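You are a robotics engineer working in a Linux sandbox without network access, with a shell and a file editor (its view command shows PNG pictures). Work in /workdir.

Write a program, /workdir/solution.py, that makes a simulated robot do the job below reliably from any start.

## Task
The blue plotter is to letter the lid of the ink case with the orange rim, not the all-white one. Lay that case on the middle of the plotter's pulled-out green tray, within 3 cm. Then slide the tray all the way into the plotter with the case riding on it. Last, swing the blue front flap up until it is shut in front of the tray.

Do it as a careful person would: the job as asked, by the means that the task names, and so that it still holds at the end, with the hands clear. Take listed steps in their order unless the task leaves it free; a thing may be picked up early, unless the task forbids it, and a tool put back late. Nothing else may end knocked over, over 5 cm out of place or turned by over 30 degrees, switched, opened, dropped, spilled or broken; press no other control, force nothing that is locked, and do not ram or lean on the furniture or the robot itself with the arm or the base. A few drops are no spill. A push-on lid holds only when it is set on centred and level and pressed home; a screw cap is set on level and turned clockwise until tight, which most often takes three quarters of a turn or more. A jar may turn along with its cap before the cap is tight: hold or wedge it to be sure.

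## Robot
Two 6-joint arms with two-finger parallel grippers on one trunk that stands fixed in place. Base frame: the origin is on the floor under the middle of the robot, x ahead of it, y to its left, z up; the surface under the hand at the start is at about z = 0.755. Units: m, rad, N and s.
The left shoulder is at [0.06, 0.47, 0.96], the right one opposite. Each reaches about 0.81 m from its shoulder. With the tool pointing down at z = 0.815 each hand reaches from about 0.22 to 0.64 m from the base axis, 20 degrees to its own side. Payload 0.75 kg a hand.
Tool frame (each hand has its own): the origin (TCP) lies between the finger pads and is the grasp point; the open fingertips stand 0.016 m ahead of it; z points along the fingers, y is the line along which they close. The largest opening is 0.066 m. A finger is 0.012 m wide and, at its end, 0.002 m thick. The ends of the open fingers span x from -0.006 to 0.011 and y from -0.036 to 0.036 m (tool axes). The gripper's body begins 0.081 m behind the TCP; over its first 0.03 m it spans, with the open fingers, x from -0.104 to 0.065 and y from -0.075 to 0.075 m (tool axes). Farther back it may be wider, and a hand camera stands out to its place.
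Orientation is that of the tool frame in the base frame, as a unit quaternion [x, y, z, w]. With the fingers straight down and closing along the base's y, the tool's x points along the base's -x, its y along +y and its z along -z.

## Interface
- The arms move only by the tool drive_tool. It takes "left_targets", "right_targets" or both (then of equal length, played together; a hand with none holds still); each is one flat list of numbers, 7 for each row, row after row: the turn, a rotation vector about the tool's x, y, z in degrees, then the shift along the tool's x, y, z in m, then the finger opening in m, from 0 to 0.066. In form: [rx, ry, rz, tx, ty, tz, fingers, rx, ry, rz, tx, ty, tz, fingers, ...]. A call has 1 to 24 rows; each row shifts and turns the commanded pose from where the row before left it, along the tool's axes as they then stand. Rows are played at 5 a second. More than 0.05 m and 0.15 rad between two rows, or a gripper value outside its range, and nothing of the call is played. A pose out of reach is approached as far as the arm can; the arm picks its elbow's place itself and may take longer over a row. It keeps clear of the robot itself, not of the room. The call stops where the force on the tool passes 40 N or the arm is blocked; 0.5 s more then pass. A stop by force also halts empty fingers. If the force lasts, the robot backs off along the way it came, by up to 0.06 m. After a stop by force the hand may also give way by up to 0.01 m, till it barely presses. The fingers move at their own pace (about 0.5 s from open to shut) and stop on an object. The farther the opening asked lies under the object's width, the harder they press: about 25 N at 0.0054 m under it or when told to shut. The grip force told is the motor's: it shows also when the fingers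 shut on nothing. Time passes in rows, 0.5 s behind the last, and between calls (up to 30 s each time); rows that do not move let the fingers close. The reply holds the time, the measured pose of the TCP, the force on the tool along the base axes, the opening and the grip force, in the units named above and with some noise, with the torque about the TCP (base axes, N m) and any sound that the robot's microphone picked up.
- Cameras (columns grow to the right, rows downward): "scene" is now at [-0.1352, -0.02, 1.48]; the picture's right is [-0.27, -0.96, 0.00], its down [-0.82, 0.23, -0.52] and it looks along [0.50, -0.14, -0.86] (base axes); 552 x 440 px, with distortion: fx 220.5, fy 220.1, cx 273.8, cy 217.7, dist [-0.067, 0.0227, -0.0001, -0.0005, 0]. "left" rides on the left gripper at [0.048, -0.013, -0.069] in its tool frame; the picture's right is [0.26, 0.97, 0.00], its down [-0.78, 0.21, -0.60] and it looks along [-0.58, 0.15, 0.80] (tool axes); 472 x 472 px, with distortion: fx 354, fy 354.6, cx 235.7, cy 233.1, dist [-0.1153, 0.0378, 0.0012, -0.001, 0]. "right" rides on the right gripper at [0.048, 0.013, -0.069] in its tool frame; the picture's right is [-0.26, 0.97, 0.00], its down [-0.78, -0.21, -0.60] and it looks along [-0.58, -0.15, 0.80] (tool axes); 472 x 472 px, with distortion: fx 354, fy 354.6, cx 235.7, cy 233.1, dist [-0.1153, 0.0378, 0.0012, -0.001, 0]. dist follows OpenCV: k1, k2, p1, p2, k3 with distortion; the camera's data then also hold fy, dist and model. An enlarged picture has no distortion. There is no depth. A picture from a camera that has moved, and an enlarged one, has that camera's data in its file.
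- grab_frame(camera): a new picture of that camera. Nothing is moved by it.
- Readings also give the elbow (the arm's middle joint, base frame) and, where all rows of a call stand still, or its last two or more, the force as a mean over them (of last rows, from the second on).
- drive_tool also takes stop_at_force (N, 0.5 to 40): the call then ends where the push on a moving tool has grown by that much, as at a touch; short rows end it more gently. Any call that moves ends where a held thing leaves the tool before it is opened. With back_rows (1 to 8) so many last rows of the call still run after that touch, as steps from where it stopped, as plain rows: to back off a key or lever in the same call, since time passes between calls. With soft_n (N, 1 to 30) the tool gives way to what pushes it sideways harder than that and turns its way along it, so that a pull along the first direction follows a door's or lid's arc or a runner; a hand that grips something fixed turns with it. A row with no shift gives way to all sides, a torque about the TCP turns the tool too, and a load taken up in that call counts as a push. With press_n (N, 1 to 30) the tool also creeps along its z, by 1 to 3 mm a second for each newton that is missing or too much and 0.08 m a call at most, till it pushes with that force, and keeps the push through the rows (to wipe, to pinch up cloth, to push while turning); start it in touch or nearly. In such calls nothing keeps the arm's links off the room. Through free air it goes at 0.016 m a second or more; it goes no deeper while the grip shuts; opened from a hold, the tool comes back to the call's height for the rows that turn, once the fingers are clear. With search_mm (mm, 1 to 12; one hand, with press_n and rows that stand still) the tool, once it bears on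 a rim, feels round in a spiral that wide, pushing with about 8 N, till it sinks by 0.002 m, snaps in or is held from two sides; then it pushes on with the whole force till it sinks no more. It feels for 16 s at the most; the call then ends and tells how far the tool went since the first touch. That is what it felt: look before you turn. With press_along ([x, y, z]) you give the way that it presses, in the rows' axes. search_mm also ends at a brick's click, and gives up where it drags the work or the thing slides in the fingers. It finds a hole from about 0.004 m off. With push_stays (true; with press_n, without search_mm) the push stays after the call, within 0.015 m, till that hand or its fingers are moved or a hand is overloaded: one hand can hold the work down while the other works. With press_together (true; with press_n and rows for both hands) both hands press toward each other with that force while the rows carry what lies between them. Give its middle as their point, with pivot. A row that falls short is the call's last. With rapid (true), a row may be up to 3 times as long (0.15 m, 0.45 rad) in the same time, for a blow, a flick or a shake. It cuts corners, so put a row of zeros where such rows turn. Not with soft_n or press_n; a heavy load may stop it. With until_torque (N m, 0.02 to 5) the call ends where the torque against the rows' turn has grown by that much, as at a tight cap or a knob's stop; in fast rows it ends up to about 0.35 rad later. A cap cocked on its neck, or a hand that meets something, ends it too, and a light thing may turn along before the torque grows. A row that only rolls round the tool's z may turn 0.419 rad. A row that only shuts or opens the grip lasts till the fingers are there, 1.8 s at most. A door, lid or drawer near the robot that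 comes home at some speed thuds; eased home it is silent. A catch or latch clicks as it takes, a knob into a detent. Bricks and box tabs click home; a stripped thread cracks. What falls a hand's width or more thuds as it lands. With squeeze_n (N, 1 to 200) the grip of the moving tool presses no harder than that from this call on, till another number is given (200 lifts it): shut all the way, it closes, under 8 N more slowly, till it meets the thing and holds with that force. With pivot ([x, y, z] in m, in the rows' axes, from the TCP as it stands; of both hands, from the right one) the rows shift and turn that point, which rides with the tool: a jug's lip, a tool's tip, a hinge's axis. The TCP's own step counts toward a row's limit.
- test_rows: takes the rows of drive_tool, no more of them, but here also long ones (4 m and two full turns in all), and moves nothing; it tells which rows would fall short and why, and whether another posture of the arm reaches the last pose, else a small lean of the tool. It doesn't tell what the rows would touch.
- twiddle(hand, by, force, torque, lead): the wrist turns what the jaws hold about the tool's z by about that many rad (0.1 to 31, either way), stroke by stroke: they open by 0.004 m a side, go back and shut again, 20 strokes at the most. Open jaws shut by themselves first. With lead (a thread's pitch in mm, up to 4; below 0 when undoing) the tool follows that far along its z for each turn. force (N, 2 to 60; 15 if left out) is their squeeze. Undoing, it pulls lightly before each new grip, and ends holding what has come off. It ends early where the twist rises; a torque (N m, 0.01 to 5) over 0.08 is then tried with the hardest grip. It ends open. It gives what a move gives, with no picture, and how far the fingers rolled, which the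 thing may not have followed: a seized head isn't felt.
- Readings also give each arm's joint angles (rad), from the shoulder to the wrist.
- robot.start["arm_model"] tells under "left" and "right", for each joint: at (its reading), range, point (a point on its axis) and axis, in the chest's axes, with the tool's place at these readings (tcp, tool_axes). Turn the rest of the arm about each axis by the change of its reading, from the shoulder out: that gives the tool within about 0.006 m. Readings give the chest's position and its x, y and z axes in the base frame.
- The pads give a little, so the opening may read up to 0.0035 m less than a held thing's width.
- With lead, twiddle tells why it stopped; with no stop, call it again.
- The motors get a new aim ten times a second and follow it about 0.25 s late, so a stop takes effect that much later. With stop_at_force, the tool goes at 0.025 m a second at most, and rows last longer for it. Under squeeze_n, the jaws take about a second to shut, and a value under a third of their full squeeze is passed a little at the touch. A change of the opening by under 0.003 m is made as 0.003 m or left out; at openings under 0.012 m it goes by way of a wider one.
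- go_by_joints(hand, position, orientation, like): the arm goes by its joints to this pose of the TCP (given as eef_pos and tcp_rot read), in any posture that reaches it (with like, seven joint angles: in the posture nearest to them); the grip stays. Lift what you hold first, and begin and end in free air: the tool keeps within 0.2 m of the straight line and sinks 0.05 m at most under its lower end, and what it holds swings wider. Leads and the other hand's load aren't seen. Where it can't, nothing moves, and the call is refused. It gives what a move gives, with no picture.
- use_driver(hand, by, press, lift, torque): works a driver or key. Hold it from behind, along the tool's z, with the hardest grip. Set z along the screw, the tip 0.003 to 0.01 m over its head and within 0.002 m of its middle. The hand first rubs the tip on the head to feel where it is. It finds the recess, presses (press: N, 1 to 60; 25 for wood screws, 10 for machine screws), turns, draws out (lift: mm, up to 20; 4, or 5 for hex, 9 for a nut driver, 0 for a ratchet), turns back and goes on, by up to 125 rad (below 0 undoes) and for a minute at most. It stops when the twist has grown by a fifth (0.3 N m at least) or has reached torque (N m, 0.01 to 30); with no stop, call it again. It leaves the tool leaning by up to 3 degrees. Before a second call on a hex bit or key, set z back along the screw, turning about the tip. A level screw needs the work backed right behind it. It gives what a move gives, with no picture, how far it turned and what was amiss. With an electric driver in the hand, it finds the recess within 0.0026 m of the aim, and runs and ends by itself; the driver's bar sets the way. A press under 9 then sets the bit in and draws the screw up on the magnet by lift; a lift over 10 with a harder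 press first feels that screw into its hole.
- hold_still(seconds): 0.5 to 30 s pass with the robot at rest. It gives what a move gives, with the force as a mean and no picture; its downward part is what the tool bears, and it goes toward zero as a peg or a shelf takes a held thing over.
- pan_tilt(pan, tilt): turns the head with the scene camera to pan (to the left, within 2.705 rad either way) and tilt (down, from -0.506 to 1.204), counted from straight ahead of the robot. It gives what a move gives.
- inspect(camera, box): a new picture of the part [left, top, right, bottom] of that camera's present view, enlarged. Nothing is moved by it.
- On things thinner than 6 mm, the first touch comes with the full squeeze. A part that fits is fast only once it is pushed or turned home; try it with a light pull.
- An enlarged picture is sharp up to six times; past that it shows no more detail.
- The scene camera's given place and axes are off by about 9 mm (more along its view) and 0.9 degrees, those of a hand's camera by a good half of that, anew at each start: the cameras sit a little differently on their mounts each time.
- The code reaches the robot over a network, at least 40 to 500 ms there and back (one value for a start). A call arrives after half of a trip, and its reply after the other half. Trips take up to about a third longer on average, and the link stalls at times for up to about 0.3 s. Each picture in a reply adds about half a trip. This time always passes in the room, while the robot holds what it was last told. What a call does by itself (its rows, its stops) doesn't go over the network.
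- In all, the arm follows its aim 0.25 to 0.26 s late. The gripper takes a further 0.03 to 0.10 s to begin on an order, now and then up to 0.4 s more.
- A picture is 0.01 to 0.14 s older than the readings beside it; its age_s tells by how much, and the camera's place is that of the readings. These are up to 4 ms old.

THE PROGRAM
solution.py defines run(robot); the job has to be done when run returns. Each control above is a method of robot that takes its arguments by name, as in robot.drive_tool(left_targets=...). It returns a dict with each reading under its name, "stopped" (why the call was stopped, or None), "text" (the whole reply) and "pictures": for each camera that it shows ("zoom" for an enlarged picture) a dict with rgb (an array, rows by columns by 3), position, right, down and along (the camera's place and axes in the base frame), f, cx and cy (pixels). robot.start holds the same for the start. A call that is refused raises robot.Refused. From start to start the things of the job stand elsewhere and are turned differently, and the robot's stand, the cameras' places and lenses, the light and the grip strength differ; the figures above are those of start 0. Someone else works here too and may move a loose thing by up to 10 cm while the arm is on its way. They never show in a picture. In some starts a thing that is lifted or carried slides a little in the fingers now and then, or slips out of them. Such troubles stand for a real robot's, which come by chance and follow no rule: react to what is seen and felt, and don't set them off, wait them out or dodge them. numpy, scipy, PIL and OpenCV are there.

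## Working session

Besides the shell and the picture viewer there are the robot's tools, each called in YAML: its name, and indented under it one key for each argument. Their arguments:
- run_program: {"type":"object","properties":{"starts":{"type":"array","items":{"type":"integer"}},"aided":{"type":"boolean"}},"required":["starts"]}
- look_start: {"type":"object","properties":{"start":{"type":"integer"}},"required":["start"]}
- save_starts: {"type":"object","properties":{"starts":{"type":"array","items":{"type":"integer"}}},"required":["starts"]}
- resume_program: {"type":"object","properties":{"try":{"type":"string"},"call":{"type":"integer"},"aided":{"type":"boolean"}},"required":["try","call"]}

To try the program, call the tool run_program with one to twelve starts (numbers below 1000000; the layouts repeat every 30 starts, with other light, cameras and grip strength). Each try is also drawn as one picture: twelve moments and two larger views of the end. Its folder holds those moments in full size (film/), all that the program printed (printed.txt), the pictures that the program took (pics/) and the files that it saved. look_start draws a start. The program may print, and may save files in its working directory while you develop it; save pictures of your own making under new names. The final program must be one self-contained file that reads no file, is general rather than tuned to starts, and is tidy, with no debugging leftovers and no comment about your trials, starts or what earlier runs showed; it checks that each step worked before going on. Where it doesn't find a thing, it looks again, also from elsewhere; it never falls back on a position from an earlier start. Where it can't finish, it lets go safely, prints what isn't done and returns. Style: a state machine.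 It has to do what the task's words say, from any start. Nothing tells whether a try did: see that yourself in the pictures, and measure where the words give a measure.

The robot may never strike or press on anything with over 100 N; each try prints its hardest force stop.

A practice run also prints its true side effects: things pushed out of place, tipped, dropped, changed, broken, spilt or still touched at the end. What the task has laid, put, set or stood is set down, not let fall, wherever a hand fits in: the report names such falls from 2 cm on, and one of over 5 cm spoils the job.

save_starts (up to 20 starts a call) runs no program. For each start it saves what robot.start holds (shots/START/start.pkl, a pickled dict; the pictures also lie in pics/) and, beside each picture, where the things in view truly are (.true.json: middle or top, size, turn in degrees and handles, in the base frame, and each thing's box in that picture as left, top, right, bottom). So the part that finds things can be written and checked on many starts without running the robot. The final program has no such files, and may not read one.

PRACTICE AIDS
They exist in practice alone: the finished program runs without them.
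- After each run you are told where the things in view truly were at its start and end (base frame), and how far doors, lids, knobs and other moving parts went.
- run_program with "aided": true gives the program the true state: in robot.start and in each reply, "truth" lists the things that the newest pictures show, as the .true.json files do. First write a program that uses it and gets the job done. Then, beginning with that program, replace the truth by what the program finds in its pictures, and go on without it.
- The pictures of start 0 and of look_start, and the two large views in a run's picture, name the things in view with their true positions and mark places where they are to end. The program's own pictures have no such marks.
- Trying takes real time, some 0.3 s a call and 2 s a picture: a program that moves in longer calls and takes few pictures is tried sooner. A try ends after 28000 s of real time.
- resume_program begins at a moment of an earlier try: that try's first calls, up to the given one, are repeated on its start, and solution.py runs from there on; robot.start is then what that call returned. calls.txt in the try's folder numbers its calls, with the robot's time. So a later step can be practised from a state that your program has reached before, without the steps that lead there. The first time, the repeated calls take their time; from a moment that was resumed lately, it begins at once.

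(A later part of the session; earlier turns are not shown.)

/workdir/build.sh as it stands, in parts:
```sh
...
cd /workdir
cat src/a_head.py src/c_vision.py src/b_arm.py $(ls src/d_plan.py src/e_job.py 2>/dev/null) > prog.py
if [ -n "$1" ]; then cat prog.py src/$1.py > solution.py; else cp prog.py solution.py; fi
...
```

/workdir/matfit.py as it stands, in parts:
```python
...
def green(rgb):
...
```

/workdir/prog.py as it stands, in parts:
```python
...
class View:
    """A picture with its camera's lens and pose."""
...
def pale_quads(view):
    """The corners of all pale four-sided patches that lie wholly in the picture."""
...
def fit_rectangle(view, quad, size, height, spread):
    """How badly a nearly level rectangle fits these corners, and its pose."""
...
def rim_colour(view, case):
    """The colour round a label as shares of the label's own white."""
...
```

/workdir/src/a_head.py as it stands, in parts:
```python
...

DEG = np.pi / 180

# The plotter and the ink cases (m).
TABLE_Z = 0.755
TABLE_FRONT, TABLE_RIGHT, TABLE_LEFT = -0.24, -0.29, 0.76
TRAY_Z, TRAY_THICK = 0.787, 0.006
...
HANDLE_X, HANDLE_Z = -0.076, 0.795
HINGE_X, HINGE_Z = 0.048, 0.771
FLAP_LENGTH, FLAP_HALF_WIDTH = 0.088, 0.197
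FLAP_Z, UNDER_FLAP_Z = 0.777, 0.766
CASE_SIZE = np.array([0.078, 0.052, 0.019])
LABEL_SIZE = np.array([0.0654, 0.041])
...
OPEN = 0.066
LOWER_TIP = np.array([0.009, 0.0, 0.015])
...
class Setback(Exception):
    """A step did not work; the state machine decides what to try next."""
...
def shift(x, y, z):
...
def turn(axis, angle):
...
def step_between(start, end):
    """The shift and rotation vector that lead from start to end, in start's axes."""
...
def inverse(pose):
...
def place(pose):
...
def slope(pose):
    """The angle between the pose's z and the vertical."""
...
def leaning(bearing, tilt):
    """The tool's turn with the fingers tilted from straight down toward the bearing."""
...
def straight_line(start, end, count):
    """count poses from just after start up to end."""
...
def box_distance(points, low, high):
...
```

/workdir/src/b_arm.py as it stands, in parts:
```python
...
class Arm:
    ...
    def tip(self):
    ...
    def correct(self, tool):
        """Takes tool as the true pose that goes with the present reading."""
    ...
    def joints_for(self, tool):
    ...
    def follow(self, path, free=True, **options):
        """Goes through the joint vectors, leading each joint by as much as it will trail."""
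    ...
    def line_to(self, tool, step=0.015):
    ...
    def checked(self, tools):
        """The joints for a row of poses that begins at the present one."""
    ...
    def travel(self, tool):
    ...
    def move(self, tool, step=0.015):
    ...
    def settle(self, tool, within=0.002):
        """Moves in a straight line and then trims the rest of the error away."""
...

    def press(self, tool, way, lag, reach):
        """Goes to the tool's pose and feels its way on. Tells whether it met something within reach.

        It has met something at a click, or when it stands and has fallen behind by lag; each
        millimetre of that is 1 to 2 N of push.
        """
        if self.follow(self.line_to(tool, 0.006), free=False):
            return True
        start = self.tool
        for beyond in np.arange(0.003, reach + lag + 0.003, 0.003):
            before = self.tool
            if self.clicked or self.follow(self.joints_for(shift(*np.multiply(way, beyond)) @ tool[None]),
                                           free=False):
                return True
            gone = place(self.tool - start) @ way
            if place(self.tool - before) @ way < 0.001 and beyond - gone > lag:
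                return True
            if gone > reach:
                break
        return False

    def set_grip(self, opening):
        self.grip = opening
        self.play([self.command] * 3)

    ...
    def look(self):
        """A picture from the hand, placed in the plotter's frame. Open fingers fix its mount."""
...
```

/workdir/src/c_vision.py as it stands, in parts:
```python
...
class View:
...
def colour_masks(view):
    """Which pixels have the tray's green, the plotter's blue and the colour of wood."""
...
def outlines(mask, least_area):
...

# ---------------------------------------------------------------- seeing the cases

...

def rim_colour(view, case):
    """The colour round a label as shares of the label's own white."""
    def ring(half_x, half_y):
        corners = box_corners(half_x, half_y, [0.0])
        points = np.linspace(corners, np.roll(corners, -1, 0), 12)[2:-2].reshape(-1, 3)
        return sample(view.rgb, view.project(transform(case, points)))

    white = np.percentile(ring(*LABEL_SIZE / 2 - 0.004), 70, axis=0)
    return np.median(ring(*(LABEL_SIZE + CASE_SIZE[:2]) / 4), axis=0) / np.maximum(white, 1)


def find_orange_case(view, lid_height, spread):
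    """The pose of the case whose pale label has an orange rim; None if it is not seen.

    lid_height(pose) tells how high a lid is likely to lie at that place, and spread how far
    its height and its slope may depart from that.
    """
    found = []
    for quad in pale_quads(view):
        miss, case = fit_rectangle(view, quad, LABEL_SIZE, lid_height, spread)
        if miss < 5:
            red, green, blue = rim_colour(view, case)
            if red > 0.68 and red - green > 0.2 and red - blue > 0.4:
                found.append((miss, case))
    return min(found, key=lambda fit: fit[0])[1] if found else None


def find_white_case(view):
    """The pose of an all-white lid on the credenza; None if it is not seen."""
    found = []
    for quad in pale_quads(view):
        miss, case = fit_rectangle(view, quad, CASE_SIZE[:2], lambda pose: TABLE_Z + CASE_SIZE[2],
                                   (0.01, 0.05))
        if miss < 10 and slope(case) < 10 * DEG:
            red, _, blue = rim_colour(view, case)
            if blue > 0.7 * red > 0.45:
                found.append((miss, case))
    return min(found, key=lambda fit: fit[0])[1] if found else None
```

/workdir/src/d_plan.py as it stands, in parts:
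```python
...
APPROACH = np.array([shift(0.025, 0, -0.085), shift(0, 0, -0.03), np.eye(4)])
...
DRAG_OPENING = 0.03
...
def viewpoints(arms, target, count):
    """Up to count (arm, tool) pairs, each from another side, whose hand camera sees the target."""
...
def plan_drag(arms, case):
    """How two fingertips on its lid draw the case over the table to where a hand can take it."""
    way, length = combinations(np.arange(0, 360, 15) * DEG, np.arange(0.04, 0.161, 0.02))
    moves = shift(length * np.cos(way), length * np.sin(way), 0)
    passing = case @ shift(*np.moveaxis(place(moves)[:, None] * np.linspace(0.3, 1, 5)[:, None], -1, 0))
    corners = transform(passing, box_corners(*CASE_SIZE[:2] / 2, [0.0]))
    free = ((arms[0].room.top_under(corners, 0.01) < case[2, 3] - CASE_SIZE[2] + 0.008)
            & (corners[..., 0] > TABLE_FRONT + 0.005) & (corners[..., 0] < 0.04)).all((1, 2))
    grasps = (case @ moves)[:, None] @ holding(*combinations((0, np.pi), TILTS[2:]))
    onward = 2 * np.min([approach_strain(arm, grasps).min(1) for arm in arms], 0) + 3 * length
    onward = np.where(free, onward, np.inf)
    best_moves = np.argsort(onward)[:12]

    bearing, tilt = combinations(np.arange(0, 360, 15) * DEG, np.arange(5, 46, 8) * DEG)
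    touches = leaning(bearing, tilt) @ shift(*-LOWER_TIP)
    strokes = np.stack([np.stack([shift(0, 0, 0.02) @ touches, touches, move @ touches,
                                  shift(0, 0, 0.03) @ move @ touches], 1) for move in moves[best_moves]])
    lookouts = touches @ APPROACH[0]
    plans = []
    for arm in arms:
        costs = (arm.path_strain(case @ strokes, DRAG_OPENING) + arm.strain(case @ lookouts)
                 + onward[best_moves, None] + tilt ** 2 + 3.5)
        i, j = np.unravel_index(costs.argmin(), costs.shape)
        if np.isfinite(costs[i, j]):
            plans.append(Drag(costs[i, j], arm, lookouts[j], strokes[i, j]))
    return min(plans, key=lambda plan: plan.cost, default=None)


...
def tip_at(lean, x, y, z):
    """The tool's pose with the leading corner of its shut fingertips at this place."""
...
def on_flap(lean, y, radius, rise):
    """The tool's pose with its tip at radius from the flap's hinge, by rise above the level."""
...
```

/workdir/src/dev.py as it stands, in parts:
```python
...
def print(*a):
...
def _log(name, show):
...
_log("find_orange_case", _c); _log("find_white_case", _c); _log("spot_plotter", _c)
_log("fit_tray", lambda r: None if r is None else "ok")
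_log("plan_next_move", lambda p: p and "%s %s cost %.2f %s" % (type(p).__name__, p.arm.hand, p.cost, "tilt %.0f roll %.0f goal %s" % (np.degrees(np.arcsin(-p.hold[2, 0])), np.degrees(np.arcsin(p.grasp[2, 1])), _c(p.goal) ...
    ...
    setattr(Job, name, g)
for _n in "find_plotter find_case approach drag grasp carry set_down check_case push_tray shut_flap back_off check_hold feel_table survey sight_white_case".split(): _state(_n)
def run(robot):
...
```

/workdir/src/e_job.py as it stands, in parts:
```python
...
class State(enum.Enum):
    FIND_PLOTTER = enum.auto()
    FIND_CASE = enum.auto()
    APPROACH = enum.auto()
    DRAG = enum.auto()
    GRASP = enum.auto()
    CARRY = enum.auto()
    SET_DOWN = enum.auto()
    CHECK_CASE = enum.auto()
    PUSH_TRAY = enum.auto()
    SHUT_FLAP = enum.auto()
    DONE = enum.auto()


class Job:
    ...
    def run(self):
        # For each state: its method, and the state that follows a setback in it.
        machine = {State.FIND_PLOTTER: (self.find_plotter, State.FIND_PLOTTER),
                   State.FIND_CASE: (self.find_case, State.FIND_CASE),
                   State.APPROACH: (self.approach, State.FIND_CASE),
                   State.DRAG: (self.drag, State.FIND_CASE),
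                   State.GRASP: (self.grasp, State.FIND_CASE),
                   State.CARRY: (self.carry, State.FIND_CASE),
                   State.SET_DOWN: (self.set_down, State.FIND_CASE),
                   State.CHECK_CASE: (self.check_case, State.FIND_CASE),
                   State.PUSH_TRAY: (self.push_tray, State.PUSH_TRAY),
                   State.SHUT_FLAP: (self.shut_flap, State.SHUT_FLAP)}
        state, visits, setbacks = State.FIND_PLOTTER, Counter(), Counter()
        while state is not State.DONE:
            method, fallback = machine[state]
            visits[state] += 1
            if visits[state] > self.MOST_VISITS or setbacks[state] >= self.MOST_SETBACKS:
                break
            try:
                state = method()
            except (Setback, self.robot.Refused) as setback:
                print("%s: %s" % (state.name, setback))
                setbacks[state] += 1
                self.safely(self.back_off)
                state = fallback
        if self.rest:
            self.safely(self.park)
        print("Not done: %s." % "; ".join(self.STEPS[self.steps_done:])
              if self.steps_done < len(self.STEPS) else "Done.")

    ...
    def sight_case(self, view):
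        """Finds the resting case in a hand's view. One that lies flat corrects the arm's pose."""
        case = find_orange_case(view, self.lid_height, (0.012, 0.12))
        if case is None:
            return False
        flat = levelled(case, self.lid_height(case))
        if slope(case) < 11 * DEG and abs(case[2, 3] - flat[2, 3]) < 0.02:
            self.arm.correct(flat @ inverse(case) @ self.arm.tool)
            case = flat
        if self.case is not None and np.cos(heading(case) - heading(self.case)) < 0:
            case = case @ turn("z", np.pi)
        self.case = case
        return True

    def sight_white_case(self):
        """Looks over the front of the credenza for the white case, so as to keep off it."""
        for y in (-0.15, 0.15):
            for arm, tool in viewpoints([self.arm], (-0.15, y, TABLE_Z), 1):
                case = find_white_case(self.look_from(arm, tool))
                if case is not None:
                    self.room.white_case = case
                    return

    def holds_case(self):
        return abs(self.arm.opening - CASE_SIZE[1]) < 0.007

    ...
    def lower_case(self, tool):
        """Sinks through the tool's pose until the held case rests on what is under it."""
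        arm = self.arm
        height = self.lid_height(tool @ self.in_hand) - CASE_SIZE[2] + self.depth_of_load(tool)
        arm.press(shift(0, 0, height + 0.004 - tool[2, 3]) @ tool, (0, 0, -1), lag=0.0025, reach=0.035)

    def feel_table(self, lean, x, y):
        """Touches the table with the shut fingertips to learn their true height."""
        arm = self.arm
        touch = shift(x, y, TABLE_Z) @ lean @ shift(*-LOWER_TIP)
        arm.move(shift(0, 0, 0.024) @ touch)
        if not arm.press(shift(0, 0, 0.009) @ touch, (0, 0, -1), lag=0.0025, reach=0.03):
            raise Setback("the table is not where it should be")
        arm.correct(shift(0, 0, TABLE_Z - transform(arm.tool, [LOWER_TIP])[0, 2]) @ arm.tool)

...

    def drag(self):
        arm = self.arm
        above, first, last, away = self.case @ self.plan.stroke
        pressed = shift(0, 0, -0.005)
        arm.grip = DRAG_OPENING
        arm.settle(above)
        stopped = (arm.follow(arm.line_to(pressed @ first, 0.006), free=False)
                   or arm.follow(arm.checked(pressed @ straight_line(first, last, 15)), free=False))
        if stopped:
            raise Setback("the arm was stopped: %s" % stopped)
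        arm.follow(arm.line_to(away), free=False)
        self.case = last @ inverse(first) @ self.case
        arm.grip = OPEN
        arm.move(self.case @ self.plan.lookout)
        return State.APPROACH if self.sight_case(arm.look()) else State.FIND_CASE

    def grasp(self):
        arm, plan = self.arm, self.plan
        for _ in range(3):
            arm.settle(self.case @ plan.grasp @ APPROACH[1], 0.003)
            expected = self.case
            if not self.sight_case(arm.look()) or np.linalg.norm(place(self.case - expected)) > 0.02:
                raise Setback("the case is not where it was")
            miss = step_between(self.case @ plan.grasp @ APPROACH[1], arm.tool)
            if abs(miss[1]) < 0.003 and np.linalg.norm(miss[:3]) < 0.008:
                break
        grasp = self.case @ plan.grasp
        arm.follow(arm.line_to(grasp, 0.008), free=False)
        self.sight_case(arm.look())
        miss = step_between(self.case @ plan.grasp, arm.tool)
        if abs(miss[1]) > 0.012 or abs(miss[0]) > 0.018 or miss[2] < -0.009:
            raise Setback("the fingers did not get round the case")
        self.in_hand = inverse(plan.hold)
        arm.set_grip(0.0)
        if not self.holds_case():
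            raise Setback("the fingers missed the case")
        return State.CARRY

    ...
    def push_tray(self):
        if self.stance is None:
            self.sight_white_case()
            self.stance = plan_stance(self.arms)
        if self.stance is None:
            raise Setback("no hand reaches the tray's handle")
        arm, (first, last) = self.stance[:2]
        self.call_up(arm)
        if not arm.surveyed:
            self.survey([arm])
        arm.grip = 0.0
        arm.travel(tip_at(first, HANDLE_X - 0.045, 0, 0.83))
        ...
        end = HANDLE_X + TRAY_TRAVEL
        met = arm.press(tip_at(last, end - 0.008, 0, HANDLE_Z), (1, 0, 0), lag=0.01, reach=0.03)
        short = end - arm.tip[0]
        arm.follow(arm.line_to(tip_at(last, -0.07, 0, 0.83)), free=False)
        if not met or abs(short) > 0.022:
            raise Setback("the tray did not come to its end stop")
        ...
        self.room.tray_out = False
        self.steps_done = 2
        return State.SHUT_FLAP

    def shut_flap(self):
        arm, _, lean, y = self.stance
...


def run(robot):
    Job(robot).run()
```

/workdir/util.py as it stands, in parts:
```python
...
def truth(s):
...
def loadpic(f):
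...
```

View /workdir/v/a.png

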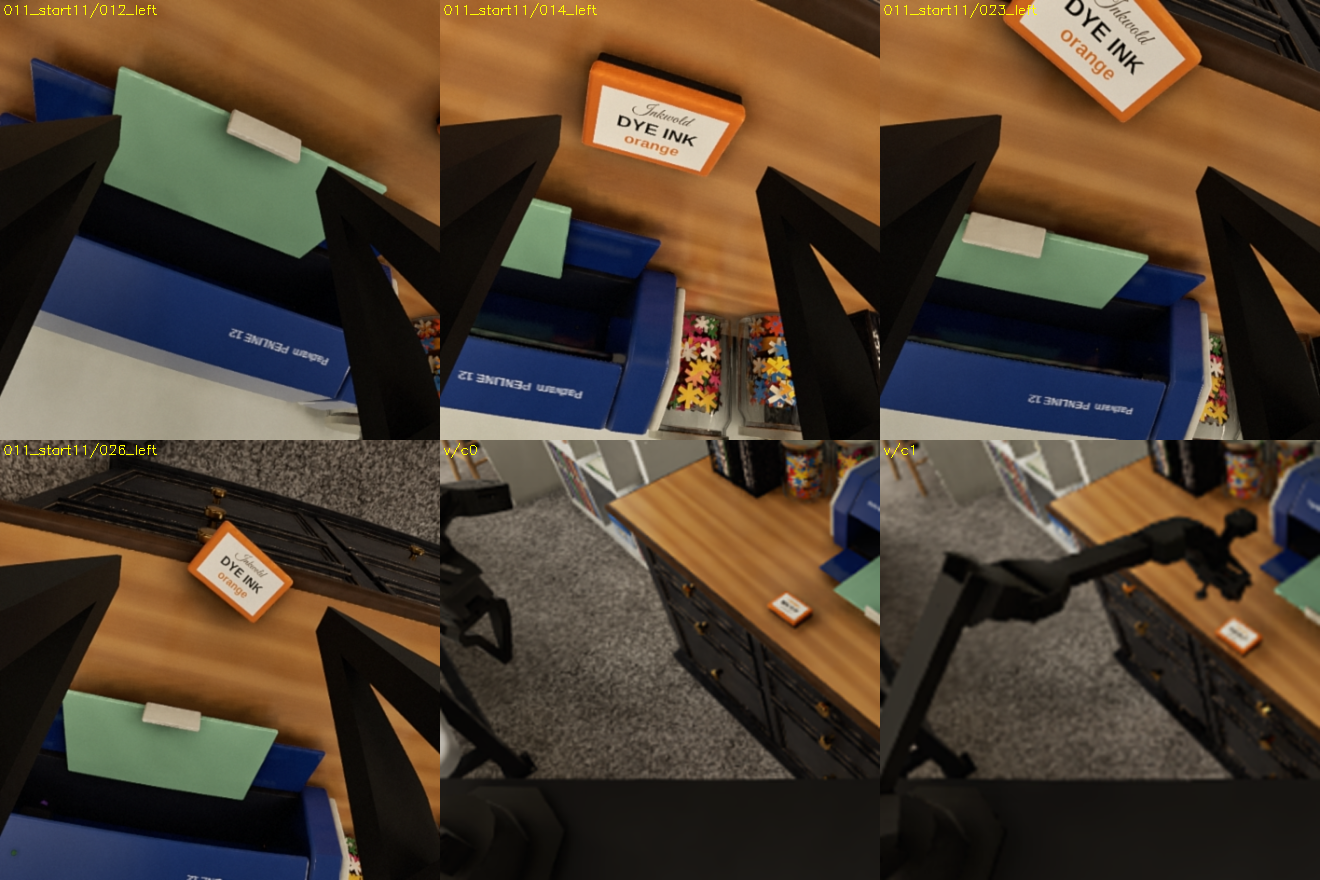

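```bash
cd /workdir && cat > t10.py <<'EOF'
from util import *
import glob,re,sys
rows=[]
for d in sorted(glob.glob('runs/01[0-9]_*')+glob.glob('runs/009_*')):
    s=int(d.split('start')[1]); P,o,w=truth(s)
    for f in sorted(glob.glob(d+'/pics/*.png')):
        if 'scene' in f: continue
        v=View(loadpic(f),inverse(P)); seen=[]
        for q in pale_quads(v):
            if any(np.abs(q.mean(0)-c).max()<4 for c in seen): continue
            miss,c=fit_rectangle(v,q,LABEL_SIZE,lambda c:0.79,(0.03,0.2))
            if miss<5:
                seen.append(q.mean(0))
                kind='white' if c[1,3]<-0.13 and c[0,3]<0 and c[0,3]>-0.3 else 'orange' if -0.3<c[0,3]<0.05 and -0.13<c[1,3]<0.35 else 'other'
                rows.append((kind,f,miss,*place(c),*rim_colour(v,c)))
pickle.dump(rows,open('rims.pkl','wb'))
EOF
timeout 570 python3 t10.py; python3 - <<'EOF'
import pickle,numpy as np
R=pickle.load(open('/workdir/rims.pkl','rb'))
for k in('orange','white','other'):
    a=np.array([r[6:] for r in R if r[0]==k]); print(k,len(a))
    if len(a): 
        for n,x in(('r',a[:,0]),('g/r',a[:,1]/a[:,0]),('b/r',a[:,2]/a[:,0])): print('  ',n,np.round(np.percentile(x,[0,2,10,50,90,98,100]),2))
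for r in R:
    if (r[0]=='orange' and (r[7]/r[6]>0.64 or r[6]<0.62)) or (r[0]!='orange' and r[7]/r[6]<0.72): print(r[0],r[1][5:],np.round(r[2:],2))
EOF
```

```text
orange 353
   r [0.11 0.21 0.45 0.87 0.93 1.35 2.6 ]
   g/r [0.3  0.43 0.47 0.54 0.93 1.3  1.52]
   b/r [0.08 0.11 0.14 0.21 0.92 1.12 1.6 ]
white 75
   r [0.09 0.19 0.32 0.49 1.09 1.79 2.  ]
   g/r [0.26 0.34 0.53 0.64 0.83 0.99 1.19]
   b/r [0.14 0.16 0.23 0.35 0.78 1.12 1.16]
other 87
   r [0.2  0.23 0.28 0.49 0.89 1.   1.08]
   g/r [0.5  0.66 0.7  1.03 1.35 1.43 1.49]
   b/r [0.33 0.33 0.59 1.17 2.12 2.33 2.64]
white 009_start13/pics/006_zoom.png [ 4.87 -0.27 -0.14  0.93  0.32  0.19  0.08]
orange 009_start13/pics/006_zoom.png [ 4.4  -0.01 -0.01  0.73  0.41  0.53  0.46]
white 009_start13/pics/008_zoom.png [ 4.83 -0.27 -0.14  0.93  0.32  0.19  0.08]
white 009_start13/pics/009_zoom.png [ 4.86 -0.27 -0.14  0.93  0.32  0.18  0.07]
orange 009_start13/pics/009_zoom.png [ 3.86 -0.01 -0.01  0.73  0.34  0.43  0.35]
orange 009_start2/pics/008_zoom.png [2.67 0.04 0.04 0.73 0.43 0.56 0.47]
white 009_start24/pics/000_right.png [ 4.34 -0.06 -0.21  0.91  0.75  0.4   0.11]
white 009_start24/pics/000_right.png [ 3.15 -0.13 -0.23  0.85  0.43  0.25  0.11]
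orange 009_start24/pics/006_zoom.png [3.73 0.01 0.04 0.73 0.37 0.46 0.38]
orange 009_start5/pics/011_left.png [ 4.27 -0.16 -0.03  0.92  0.13  0.19  0.15]
white 009_start5/pics/035_left.png [ 1.82 -0.08 -0.14  0.81  1.37  0.87  0.55]
white 009_start5/pics/035_left.png [ 3.83 -0.2  -0.17  0.79  0.68  0.46  0.27]
orange 009_start5/pics/055_right.png [ 3.98 -0.08 -0.07  0.81  0.11  0.11  0.18]
white 010_start19/pics/008_zoom.png [ 4.45 -0.26 -0.26  0.92  0.36  0.25  0.17]
other 010_start19/pics/061_right.png [1.38 0.11 0.   0.81 0.54 0.37 0.36]
white 010_start24/pics/000_right.png [ 4.34 -0.06 -0.21  0.91  0.75  0.4   0.11]
white 010_start24/pics/000_right.png [ 3.15 -0.13 -0.23  0.85  0.43  0.25  0.11]
orange 010_start24/pics/005_zoom.png [3.51 0.01 0.04 0.73 0.35 0.43 0.35]
orange 010_start24/pics/006_zoom.png [ 3.64 -0.    0.04  0.74  0.37  0.48  0.39]
white 010_start24/pics/007_zoom.png [ 4.95 -0.24 -0.21  0.93  0.46  0.3   0.16]
orange 010_start24/pics/007_zoom.png [4.3  0.01 0.04 0.73 0.42 0.5  0.41]
white 010_start24/pics/008_right.png [ 3.15 -0.06 -0.23  0.88  0.81  0.38  0.15]
white 010_start24/pics/008_right.png [ 2.27 -0.13 -0.24  0.84  0.42  0.26  0.12]
orange 010_start24/pics/008_right.png [ 2.84 -0.08  0.21  0.75  0.77  0.5   0.31]
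orange 010_start24/pics/008_right.png [ 4.86 -0.04  0.03  0.76  0.85  0.93  0.92]
other 010_start24/pics/069_right.png [ 2.06  0.14 -0.    0.83  0.79  0.4   0.29]
other 010_start26/pics/000_right.png [ 4.42  0.01 -0.2   0.87  1.08  0.71  0.35]
orange 010_start26/pics/006_zoom.png [4.96 0.   0.08 0.7  0.42 0.48 0.39]
orange 010_start26/pics/007_zoom.png [4.8  0.   0.08 0.7  0.41 0.47 0.4 ]
white 010_start26/pics/008_zoom.png [ 4.89 -0.28 -0.22  0.93  0.35  0.24  0.14]
orange 010_start26/pics/008_zoom.png [ 3.66  0.02 -0.13  0.74  0.93  0.64  0.73]
orange 010_start26/pics/008_zoom.png [4.85 0.01 0.08 0.69 0.59 0.59 0.52]
other 010_start26/pics/077_right.png [1.65 0.13 0.03 0.84 0.51 0.36 0.32]
orange 011_start1/pics/000_right.png [ 1.94 -0.15 -0.12  0.83  0.38  0.23  0.11]
orange 011_start1/pics/006_zoom.png [ 4.54 -0.23 -0.11  0.92  0.43  0.29  0.15]
orange 011_start1/pics/006_zoom.png [ 4.57 -0.05  0.16  0.78  0.77  0.69  0.73]
orange 011_start1/pics/006_zoom.png [ 4.21 -0.04 -0.    0.73  0.4   0.52  0.43]
orange 011_start1/pics/007_zoom.png [ 3.52 -0.06  0.16  0.8   0.67  0.65  0.67]
orange 011_start1/pics/008_zoom.png [ 4.44 -0.23 -0.11  0.92  0.43  0.28  0.15]
orange 011_start1/pics/009_left.png [ 4.34 -0.12  0.24  0.9   0.61  0.45  0.47]
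orange 011_start1/pics/036_left.png [ 3.67  0.02 -0.01  0.79  0.96  0.96  0.95]
orange 011_start1/pics/045_left.png [ 4.48 -0.1   0.07  0.91  0.47  0.33  0.21]
orange 011_start1/pics/048_left.png [ 4.54 -0.15 -0.12  0.81  0.45  0.39  0.32]
white 011_start11/pics/000_right.png [ 4.67 -0.05 -0.17  0.88  1.14  0.51  0.58]
white 011_start11/pics/000_right.png [ 2.25 -0.12 -0.22  0.83  0.43  0.27  0.11]
orange 011_start11/pics/007_zoom.png [ 4.47 -0.01  0.04  0.7   0.44  0.5   0.42]
white 011_start11/pics/008_zoom.png [ 4.84 -0.22 -0.29  0.93  0.43  0.29  0.14]
orange 011_start11/pics/014_left.png [ 1.45 -0.11  0.13  0.81  0.74  0.52  0.53]
white 011_start11/pics/028_right.png [ 4.57 -0.   -0.22  0.87  0.96  0.67  0.35]
orange 011_start11/pics/048_right.png [ 3.8  -0.06  0.24  0.88  0.65  0.61  0.58]
orange 011_start11/pics/062_right.png [ 4.32 -0.06 -0.13  0.84  0.99  0.84  0.78]
orange 011_start11/pics/062_right.png [ 4.17 -0.09 -0.08  0.91  0.34  0.28  0.21]
white 011_start11/pics/065_right.png [ 3.58 -0.16 -0.2   0.81  0.34  0.21  0.09]
orange 011_start16/pics/000_right.png [ 0.98 -0.09  0.19  0.77  0.83  0.54  0.29]
orange 011_start16/pics/008_zoom.png [4.71 0.   0.08 0.69 0.4  0.46 0.39]
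other 011_start26/pics/000_right.png [ 4.42  0.01 -0.2   0.87  1.08  0.71  0.35]
white 011_start26/pics/008_zoom.png [ 4.99 -0.28 -0.22  0.93  0.34  0.24  0.13]
orange 011_start26/pics/008_zoom.png [ 3.67  0.03 -0.13  0.72  1.02  0.8   0.78]
white 011_start26/pics/086_right.png [ 2.15 -0.2  -0.16  0.81  0.39  0.27  0.15]
orange 011_start26/pics/086_right.png [ 3.75 -0.13 -0.08  0.89  0.2   0.13  0.18]
orange 011_start3/pics/007_zoom.png [ 4.96  0.01 -0.08  0.7   0.46  0.55  0.49]
orange 011_start3/pics/008_zoom.png [ 4.65  0.01 -0.08  0.7   0.42  0.54  0.47]
orange 011_start3/pics/008_zoom.png [ 4.55 -0.24 -0.06  0.91  0.52  0.36  0.2 ]
white 011_start3/pics/039_right.png [ 1.51 -0.19 -0.16  0.82  0.4   0.25  0.11]
white 011_start5/pics/008_zoom.png [ 4.59 -0.27 -0.24  0.92  0.51  0.34  0.18]
orange 011_start5/pics/013_left.png [ 4.62 -0.16 -0.03  0.92  0.14  0.2   0.17]
white 011_start5/pics/041_right.png [ 4.38 -0.01 -0.25  0.89  0.83  0.49  0.28]
orange 011_start5/pics/052_right.png [ 3.51 -0.11 -0.06  0.81  0.91  0.91  0.87]
white 011_start5/pics/056_right.png [ 1.8  -0.21 -0.16  0.83  0.55  0.36  0.19]
white 011_start5/pics/067_right.png [ 3.77 -0.01 -0.14  0.79  1.43  0.74  0.64]
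white 011_start5/pics/084_right.png [ 1.95 -0.2  -0.16  0.83  0.5   0.32  0.17]
orange 011_start5/pics/084_right.png [ 4.28 -0.16 -0.08  0.91  0.2   0.13  0.15]
orange 012_start30/pics/006_zoom.png [ 4.4  -0.04 -0.01  0.74  0.46  0.6   0.53]
orange 012_start30/pics/008_zoom.png [ 4.99 -0.29 -0.13  0.94  0.6   0.43  0.28]
white 012_start30/pics/009_right.png [ 2.59 -0.22 -0.22  0.86  0.5   0.34  0.2 ]
white 012_start30/pics/009_right.png [ 4.46 -0.11 -0.22  0.91  1.01  0.58  0.64]
white 012_start30/pics/039_right.png [ 3.78 -0.13 -0.15  0.88  1.64  0.46  0.34]
white 012_start30/pics/039_right.png [ 2.32 -0.22 -0.18  0.83  0.58  0.41  0.24]
orange 012_start30/pics/039_right.png [ 4.32 -0.17 -0.1   0.91  0.21  0.16  0.17]
white 012_start34/pics/000_right.png [ 2.45 -0.21 -0.19  0.85  0.3   0.17  0.07]
white 012_start34/pics/008_zoom.png [ 4.48 -0.29 -0.15  0.92  0.36  0.23  0.11]
orange 012_start34/pics/043_left.png [ 4.76 -0.19 -0.1   0.89  0.14  0.11  0.1 ]
white 012_start34/pics/043_left.png [ 3.56 -0.22 -0.17  0.81  0.36  0.23  0.11]
white 012_start36/pics/008_zoom.png [ 4.71 -0.25 -0.21  0.93  0.43  0.27  0.13]
orange 012_start36/pics/008_zoom.png [ 4.84 -0.02  0.08  0.7   0.44  0.51  0.42]
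other 012_start36/pics/062_right.png [ 2.91 -0.46  0.31  0.83  0.59  0.41  0.3 ]
other 012_start36/pics/064_right.png [ 3.99 -0.46  0.45  0.82  0.57  0.4   0.31]
other 012_start36/pics/066_right.png [ 4.75 -0.66  0.56  0.8   0.66  0.43  0.35]
white 012_start36/pics/086_right.png [ 1.54 -0.19 -0.16  0.83  0.44  0.28  0.14]
orange 012_start36/pics/086_right.png [ 4.19 -0.16 -0.09  0.91  0.28  0.17  0.13]
white 012_start37/pics/000_right.png [ 2.47 -0.23 -0.18  0.85  0.35  0.21  0.09]
orange 012_start37/pics/006_zoom.png [ 4.3  -0.03  0.01  0.74  0.35  0.48  0.39]
other 012_start37/pics/008_zoom.png [ 4.83 -0.32 -0.15  0.93  0.36  0.25  0.12]
orange 012_start37/pics/014_left.png [ 1.75 -0.19 -0.12  0.79  0.53  0.47  0.4 ]
white 012_start37/pics/038_left.png [ 1.12 -0.24 -0.18  0.81  0.38  0.24  0.12]
white 012_start38/pics/000_right.png [ 2.93 -0.12 -0.22  0.86  0.36  0.23  0.12]
white 012_start38/pics/000_right.png [ 5.   -0.06 -0.14  0.92  1.29  0.75  0.22]
orange 012_start38/pics/006_zoom.png [ 4.34 -0.01 -0.    0.73  0.39  0.48  0.42]
white 012_start38/pics/008_zoom.png [ 5.   -0.23 -0.17  0.94  0.32  0.19  0.1 ]
white 012_start38/pics/009_right.png [ 4.86 -0.09 -0.24  0.92  0.79  0.42  0.44]
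white 012_start38/pics/009_right.png [ 2.42 -0.15 -0.28  0.86  0.48  0.32  0.19]
white 012_start38/pics/041_right.png [ 3.55 -0.11 -0.14  0.89  0.77  0.45  0.21]
white 012_start39/pics/008_zoom.png [ 4.6  -0.27 -0.24  0.92  0.49  0.31  0.14]
orange 012_start39/pics/071_right.png [ 4.43 -0.17 -0.09  0.91  0.34  0.17  0.12]
white 012_start39/pics/071_right.png [ 2.1  -0.22 -0.16  0.83  0.51  0.35  0.2 ]
orange 012_start40/pics/000_right.png [ 1.   -0.21  0.17  0.77  0.95  0.64  0.35]
orange 012_start40/pics/006_zoom.png [3.71 0.   0.01 0.73 0.45 0.58 0.49]
other 012_start40/pics/008_zoom.png [ 4.99 -0.3  -0.23  0.94  0.54  0.37  0.22]
white 012_start40/pics/009_right.png [ 4.83 -0.14 -0.18  0.91  2.    0.52  0.39]
white 012_start40/pics/009_right.png [ 2.2  -0.19 -0.22  0.85  0.56  0.39  0.24]
white 012_start40/pics/043_right.png [ 3.91 -0.12 -0.14  0.86  1.3   0.54  0.3 ]
other 012_start40/pics/043_right.png [3.72 0.08 0.03 0.73 0.88 0.59 0.29]
white 012_start42/pics/000_right.png [ 2.11 -0.1  -0.18  0.85  0.37  0.22  0.12]
orange 012_start42/pics/006_zoom.png [ 4.88 -0.02 -0.    0.73  0.29  0.38  0.3 ]
orange 012_start42/pics/007_zoom.png [ 4.71 -0.03  0.16  0.78  0.72  0.64  0.67]
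white 012_start42/pics/008_zoom.png [ 4.64 -0.2  -0.14  0.91  0.19  0.14  0.06]
orange 012_start42/pics/009_left.png [ 4.2  -0.11  0.25  0.9   0.51  0.48  0.56]
white 012_start42/pics/054_right.png [ 2.12 -0.15 -0.23  0.85  0.22  0.14  0.07]
white 012_start44/pics/000_right.png [ 4.62 -0.07 -0.14  0.89  0.9   0.51  0.62]
white 012_start44/pics/000_right.png [ 2.35 -0.11 -0.17  0.83  0.5   0.33  0.18]
orange 012_start44/pics/006_zoom.png [ 4.42 -0.03  0.01  0.74  0.39  0.52  0.44]
white 012_start44/pics/008_zoom.png [ 4.76 -0.2  -0.14  0.93  0.34  0.21  0.1 ]
orange 012_start44/pics/009_left.png [ 4.95 -0.12  0.25  0.93  0.69  0.45  0.23]
white 012_start44/pics/039_left.png [ 1.24 -0.15 -0.16  0.81  0.34  0.22  0.12]
orange 012_start44/pics/039_left.png [ 3.48 -0.16 -0.08  0.86  0.28  0.17  0.12]
white 012_start45/pics/008_zoom.png [ 4.96 -0.26 -0.14  0.89  0.32  0.19  0.13]
orange 012_start45/pics/009_left.png [ 4.12 -0.09  0.26  0.9   0.52  0.4   0.41]
orange 012_start45/pics/009_left.png [ 2.85 -0.01  0.16  0.74  0.79  0.53  0.64]
orange 012_start45/pics/036_left.png [ 4.97 -0.1   0.05  0.88  0.91  0.92  0.91]
white 012_start45/pics/039_left.png [ 2.38 -0.21 -0.16  0.8   0.46  0.32  0.17]
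orange 012_start47/pics/000_left.png [ 4.96 -0.03 -0.03  0.75  0.48  0.58  0.53]
orange 012_start47/pics/006_zoom.png [ 3.26 -0.   -0.02  0.75  0.44  0.59  0.52]
orange 012_start47/pics/007_zoom.png [ 3.3  -0.   -0.02  0.75  0.44  0.58  0.51]
orange 012_start47/pics/008_left.png [3.29 0.01 0.17 0.75 1.02 0.8  0.78]
orange 012_start47/pics/029_left.png [ 2.24 -0.02  0.16  0.75  0.52  0.59  0.76]
white 012_start47/pics/078_left.png [ 4.91 -0.11 -0.18  0.86  1.93  0.76  0.46]
white 012_start47/pics/078_left.png [ 1.92 -0.22 -0.19  0.81  0.41  0.26  0.17]
white 012_start47/pics/078_left.png [ 3.88 -0.16 -0.14  0.9   0.09  0.07  0.1 ]
white 012_start48/pics/009_right.png [ 2.39 -0.18 -0.24  0.85  0.49  0.33  0.19]
orange 012_start48/pics/042_right.png [ 4.29 -0.16 -0.11  0.91  0.16  0.09  0.08]
```

```bash
cd /workdir && cat > an3.py <<'EOF'
import re,glob,numpy as np,sys
num=r'[-+]?\d*\.?\d+'
for d in sorted(sum([glob.glob('runs/%s_*'%k) for k in sys.argv[1:]],[])):
    L=open(d+'/log.txt').read().split('\n')
    k=[i for i,l in enumerate(L) if 'heard' in l and 'click' in l]
    if not k: print(d,'no click'); continue
    i=k[-1]; out=[]
    for l in (L[i-2],L[i-1],L[i+1]):
        if 'err' in l:
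            e=np.array(re.findall(num,l.split('err')[1])[:6],float); x=float(re.findall(num,l.split('tool')[1])[0])
            out.append('x%.1f lag%.0f y%+.0f |F|%.0f'%(x*1000,-e[0],e[1],np.linalg.norm(e[3:])))
    print(d[5:].ljust(13),' | '.join(out))
EOF
python3 an3.py 010 011 012
```

```text
010_start19   x34.0 lag5 y+0 |F|16 | x34.6 lag8 y+0 |F|21 | x37.3 lag8 y-0 |F|19
010_start24   x34.4 lag5 y+3 |F|15 | x34.9 lag7 y+5 |F|18 | x37.4 lag8 y+4 |F|16
010_start26   x41.0 lag16 y+3 |F|13 | x41.3 lag19 y+2 |F|16 | x44.0 lag19 y+3 |F|22
011_start1    x32.0 lag4 y-3 |F|20 | x32.9 lag6 y-5 |F|23 | x35.3 lag7 y-6 |F|19
011_start11   x35.4 lag28 y+6 |F|19 | x35.4 lag31 y+8 |F|21 | x38.0 lag31 y+7 |F|27
011_start16   x32.6 lag10 y+5 |F|22 | x33.0 lag12 y+7 |F|18 | x35.4 lag13 y+7 |F|21
011_start26   x33.3 lag18 y+2 |F|12 | x33.4 lag21 y+2 |F|12 | x35.7 lag21 y+4 |F|16
011_start3    x29.7 lag4 y-2 |F|19 | x30.3 lag6 y-4 |F|24 | x32.8 lag6 y-5 |F|25
011_start5    x34.4 lag11 y+1 |F|20 | x34.6 lag14 y+3 |F|13 | x37.1 lag14 y+2 |F|25
012_start30   x31.0 lag2 y-1 |F|17 | x31.7 lag4 y+2 |F|19 | x34.0 lag5 y+3 |F|12
012_start34   x31.5 lag4 y-3 |F|22 | x32.4 lag7 y-6 |F|25 | x34.8 lag7 y-6 |F|28
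012_start36   x35.4 lag13 y+3 |F|26 | x35.4 lag16 y+3 |F|10 | x38.1 lag16 y+3 |F|23
012_start37   x33.3 lag6 y-5 |F|24 | x33.6 lag8 y-7 |F|27 | x35.7 lag9 y-8 |F|17
012_start38   x34.0 lag11 y+6 |F|25 | x34.5 lag14 y+7 |F|32 | x36.7 lag14 y+9 |F|34
012_start39   x34.1 lag8 y+3 |F|12 | x34.3 lag11 y+4 |F|10 | x36.8 lag11 y+3 |F|11
012_start40   x32.5 lag7 y+6 |F|27 | x32.9 lag9 y+11 |F|19 | x35.2 lag10 y+12 |F|31
012_start42   x34.0 lag8 y+6 |F|28 | x34.6 lag10 y+9 |F|31 | x36.5 lag12 y+9 |F|14
012_start44   x33.5 lag15 y-12 |F|29 | x34.4 lag17 y-13 |F|9 | x35.8 lag18 y-15 |F|15
012_start45   x33.1 lag6 y-3 |F|23 | x33.2 lag9 y-4 |F|24 | x36.1 lag9 y-5 |F|25
012_start47   x36.0 lag9 y-7 |F|28 | x36.5 lag12 y-10 |F|30 | x38.4 lag13 y-11 |F|28
012_start48   x32.9 lag15 y+13 |F|36 | x32.9 lag18 y+14 |F|37 | x35.6 lag18 y+15 |F|39
```

```bash
cd /workdir && python3 - <<'EOF'
p='src/b_arm.py'; s=open(p).read()
a=s.index('    def press(self'); b=s.index('    def set_grip')
s=s[:a]+'''    def press(self, tool, way, firmness, reach):
        """Goes to the tool's pose and feels its way on in small steps, each adding a few newtons.

        It has met something at a click, at a force stop, or when the hand has stood for firmness
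        steps. Gives the command's lead over the hand by then, or None if nothing is within reach.
        """
        stopped = self.follow(self.line_to(tool, 0.006), free=False)
        beyond = standing = 0
        while not stopped and not self.clicked and standing < firmness:
            if place(self.tool - tool) @ way > reach:
                return None
            before, beyond = self.tool, beyond + 0.003
            stopped = self.follow(self.joints_for(shift(*beyond * way) @ tool[None]), free=False)
            standing = standing + 1 if place(self.tool - before) @ way < 0.0012 else 0
        return beyond - place(self.tool - tool) @ way

'''+s[b:]
open(p,'w').write(s)

p='src/a_head.py'; s=open(p).read()
s=s.replace("DEG = np.pi / 180\n","DEG = np.pi / 180\nINWARD, DOWN = np.array([1.0, 0.0, 0.0]), np.array([0.0, 0.0, -1.0])\n")
open(p,'w').write(s)

p='src/c_vision.py'; s=open(p).read()
s=s.replace('''def rim_colour(view, case):
    """The colour round a label as shares of the label's own white."""''','''def rim_colour(view, case):
    """The colour round a label as shares of the label's own white; black if it is not white."""''')
s=s.replace('''    return np.median(ring(*(LABEL_SIZE + CASE_SIZE[:2]) / 4), axis=0) / np.maximum(white, 1)
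''','''    if white.min() <= 0.65 * white.max():
        return np.zeros(3)
    return np.median(ring(*(LABEL_SIZE + CASE_SIZE[:2]) / 4), axis=0) / white
''')
s=s.replace("if red > 0.68 and red - green > 0.2 and red - blue > 0.4:","if red > 0.55 and red - green > 0.23 and red - blue > 0.4:")
s=s.replace('''        if miss < 10 and slope(case) < 10 * DEG:
''','''        if miss < 10 and slope(case) < 10 * DEG and box_distance(
                place(case), (TABLE_FRONT, TABLE_RIGHT, TABLE_Z), (0, TABLE_LEFT, TRAY_Z)) < 0.015:
''')
s=s.replace('''# ---------------------------------------------------------------- seeing the cases''','''def shows_tray(view):
    """Whether a hand's picture from close by holds a large patch of the tray's green."""
    return bool(outlines(colour_masks(view)[0], 1200))


# ---------------------------------------------------------------- seeing the cases''')
open(p,'w').write(s)

p='src/d_plan.py'; s=open(p).read()
s=s.replace('''np.arange(5, 46, 8) * DEG)
    touches = leaning(bearing, tilt) @ shift(*-LOWER_TIP)''','''np.arange(4, 53, 8) * DEG)
    touches = turn("z", bearing) @ shift(-0.01, 0, 0) @ leaning(0, tilt) @ shift(*-LOWER_TIP)''')
open(p,'w').write(s)

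p='src/e_job.py'; s=open(p).read()
s=s.replace('''    SHUT_FLAP = enum.auto()
''','''    LIFT_FLAP = enum.auto()
    LATCH_FLAP = enum.auto()
''')
s=s.replace('''                   State.SHUT_FLAP: (self.shut_flap, State.SHUT_FLAP)}''','''                   State.LIFT_FLAP: (self.lift_flap, State.LIFT_FLAP),
                   State.LATCH_FLAP: (self.latch_flap, State.LIFT_FLAP)}''')
s=s.replace('''            self.arm.correct(flat @ inverse(case) @ self.arm.tool)
            case = flat
''','''            tool = flat @ inverse(case) @ self.arm.tool
            unmoved = shift(*place(self.arm.tool - tool)[:2], 0)
            self.arm.correct(unmoved @ tool)
            case = unmoved @ flat
''')
s=s.replace('''        """Finds the resting case in a hand's view. One that lies flat corrects the arm's pose."""''','''        """Finds the resting case in a hand's view. Lying flat, it tells the hand's lean and height."""''')
s=s.replace('''        for y in (-0.15, 0.15):
            for arm, tool in viewpoints([self.arm], (-0.15, y, TABLE_Z), 1):
''','''        known = [] if self.room.white_case is None else [place(self.room.white_case)]
        for spot in known + [(-0.15, y, TABLE_Z) for y in (-0.19, 0.0, 0.19)]:
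            for arm, tool in viewpoints([self.arm], spot, 1):
''')
s=s.replace("arm.press(shift(0, 0, height + 0.004 - tool[2, 3]) @ tool, (0, 0, -1), lag=0.0025, reach=0.035)",
            "arm.press(shift(0, 0, height + 0.004 - tool[2, 3]) @ tool, DOWN, firmness=2, reach=0.035)")
s=s.replace("if not arm.press(shift(0, 0, 0.009) @ touch, (0, 0, -1), lag=0.0025, reach=0.03):",
            "if arm.press(shift(0, 0, 0.009) @ touch, DOWN, firmness=2, reach=0.03) is None:")
s=s.replace('''    def holds_case(self):''','''    def close_in(self, hover):
        """Brings the open hand to hover, a pose in the case's frame, by looking and trimming."""
        for _ in range(3):
            self.arm.settle(self.case @ hover, 0.003)
            expected = self.case
            if not self.sight_case(self.arm.look()) or np.linalg.norm(place(self.case - expected)) > 0.02:
                raise Setback("the case is not where it was")
            miss = step_between(self.case @ hover, self.arm.tool)
            if abs(miss[1]) < 0.003 and np.linalg.norm(miss[:3]) < 0.008:
                return

    def holds_case(self):''')
a=s.index('    def drag(self'); b=s.index('        grasp = self.case @ plan.grasp\n')
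s=s[:a]+'''    def drag(self):
        arm = self.arm
        self.close_in(self.plan.stroke[0])
        _, first, last, away = self.case @ self.plan.stroke
        arm.set_grip(DRAG_OPENING)
        if arm.press(shift(0, 0, 0.003) @ first, DOWN, firmness=2, reach=0.01) is None:
            raise Setback("the fingertips missed the lid")
        pressed = shift(0, 0, arm.tool[2, 3] - first[2, 3] - 0.005)
        stopped = arm.follow(arm.checked(pressed @ straight_line(first, last, 15)), free=False)
        if stopped:
            raise Setback("the arm was stopped: %s" % stopped)
        arm.follow(arm.line_to(away), free=False)
        self.case = last @ inverse(first) @ self.case
        arm.grip = OPEN
        arm.move(self.case @ self.plan.lookout)
        return State.APPROACH if self.sight_case(arm.look()) else State.FIND_CASE

    def grasp(self):
        arm, plan = self.arm, self.plan
        self.close_in(plan.grasp @ APPROACH[1])
'''+s[b:]
s=s.replace('''        grasp = self.case @ plan.grasp
        arm.follow(arm.line_to(grasp, 0.008), free=False)''','''        arm.follow(arm.line_to(self.case @ plan.grasp, 0.008), free=False)''')
s=s.replace('''        met = arm.press(tip_at(last, end - 0.008, 0, HANDLE_Z), (1, 0, 0), lag=0.01, reach=0.03)
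''','''        lead = arm.press(tip_at(last, end - 0.012, 0, HANDLE_Z), INWARD, firmness=3, reach=0.034)
''').replace("if not met or abs(short) > 0.022:","if lead is None or abs(short) > 0.022:").replace("return State.SHUT_FLAP","return State.LIFT_FLAP")
a=s.index('    def shut_flap(self'); b=s.index('def run(robot)')
s=s[:a]+'''    def lift_flap(self):
        arm, _, lean, y = self.stance
        edge = HINGE_X - FLAP_LENGTH
        arm.grip, arm.clicked = 0.0, False
        arm.travel(tip_at(lean, edge - 0.04, y, 0.81))
        self.feel_table(lean, edge - 0.03, y)
        arm.settle(tip_at(lean, edge - 0.018, y, UNDER_FLAP_Z), 0.0015)
        if arm.press(tip_at(lean, edge - 0.003, y, UNDER_FLAP_Z), INWARD, firmness=2, reach=0.02) is not None:
            arm.correct(shift(edge + 0.004 - arm.tip[0], 0, 0) @ arm.tool)
        arm.follow(arm.checked(on_flap(lean, y, 0.077, np.linspace(0, 55, 14) * DEG)), free=False)
        arm.follow(arm.line_to(on_flap(lean, y, 0.08, 42 * DEG), 0.008), free=False)
        arm.settle(on_flap(lean, y, 0.075, 45 * DEG), 0.003)
        if shows_tray(arm.look()):
            raise Setback("the flap did not come up")
        return State.LATCH_FLAP

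    def latch_flap(self):
        arm, _, lean, y = self.stance
        arc = on_flap(lean, y, 0.075, np.linspace(48, 88, 12) * DEG)
        lead = None
        if not arm.follow(arm.checked(arc[:-1]), free=False):
            lead = arm.press(arc[-1], INWARD, firmness=16, reach=0.012)
        # The joints' friction counts toward the force stop, so a stiff catch needs a brisker push.
        for extra in (0.006, 0.012):
            if lead is not None and not arm.clicked:
                arm.press(arc[-1], INWARD, firmness=1, reach=0.012)
                arm.follow(arm.joints_for(shift(lead + extra, 0, 0) @ arm.tool[None]), free=False)
        arm.follow(arm.line_to(tip_at(lean, -0.06, y, 0.85)), free=False)
        if not arm.clicked:
            raise Setback("the flap did not click shut")
        self.steps_done = 3
        return State.DONE


'''+s[b:]
open(p,'w').write(s)

p='src/dev.py'; s=open(p).read()
s=s.replace("push_tray shut_flap","push_tray lift_flap latch_flap")
s=s.replace('''_log("fit_tray"''','''_log("shows_tray", str)
_log("fit_tray"''')
open(p,'w').write(s)
EOF
./build.sh dev && timeout 500 python3 t8.py 1 20 23 24 25 26 19 11 | cut -c1-250
python3 - <<'EOF'
import sys; sys.path.insert(0,'/workdir')
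from util import *
for f in ('010_start26/pics/077_right.png','010_start24/pics/069_right.png','010_start19/pics/061_right.png'):
    v=View(loadpic('/workdir/runs/'+f)); print([int(cv2.contourArea(o)) for o in outlines(colour_masks(v)[0],50)])
EOF
```

```text
23 orig (-0.108 0.160 -89) bad 5 (-0.135 0.226 -89) ['NONE'] (-0.151 0.238 -89) ['NONE'] (-0.132 0.229 -89) ['NONE'] (-0.056 0.243 -89) ['NONE']
24 orig (-0.120 0.195 180) bad 5 (-0.102 0.275 180) ['NONE'] (-0.077 0.255 180) ['NONE'] (-0.126 0.266 180) ['NONE'] (-0.056 0.246 180) ['NONE']
25 orig (-0.147 0.220 92) bad 8 (-0.198 0.270 92) ['NONE'] (-0.161 0.284 92) ['NONE'] (-0.177 0.293 92) ['NONE'] (-0.134 0.275 92) ['NONE']
26 orig (-0.127 0.190 92) bad 0
19 orig (-0.205 0.215 180) bad 0
11 orig (-0.158 0.156 92) bad 0
18 120
[111, 164, 4134, 3107]
[164, 92, 3590, 3615]
[180, 201, 3775, 3476]
```

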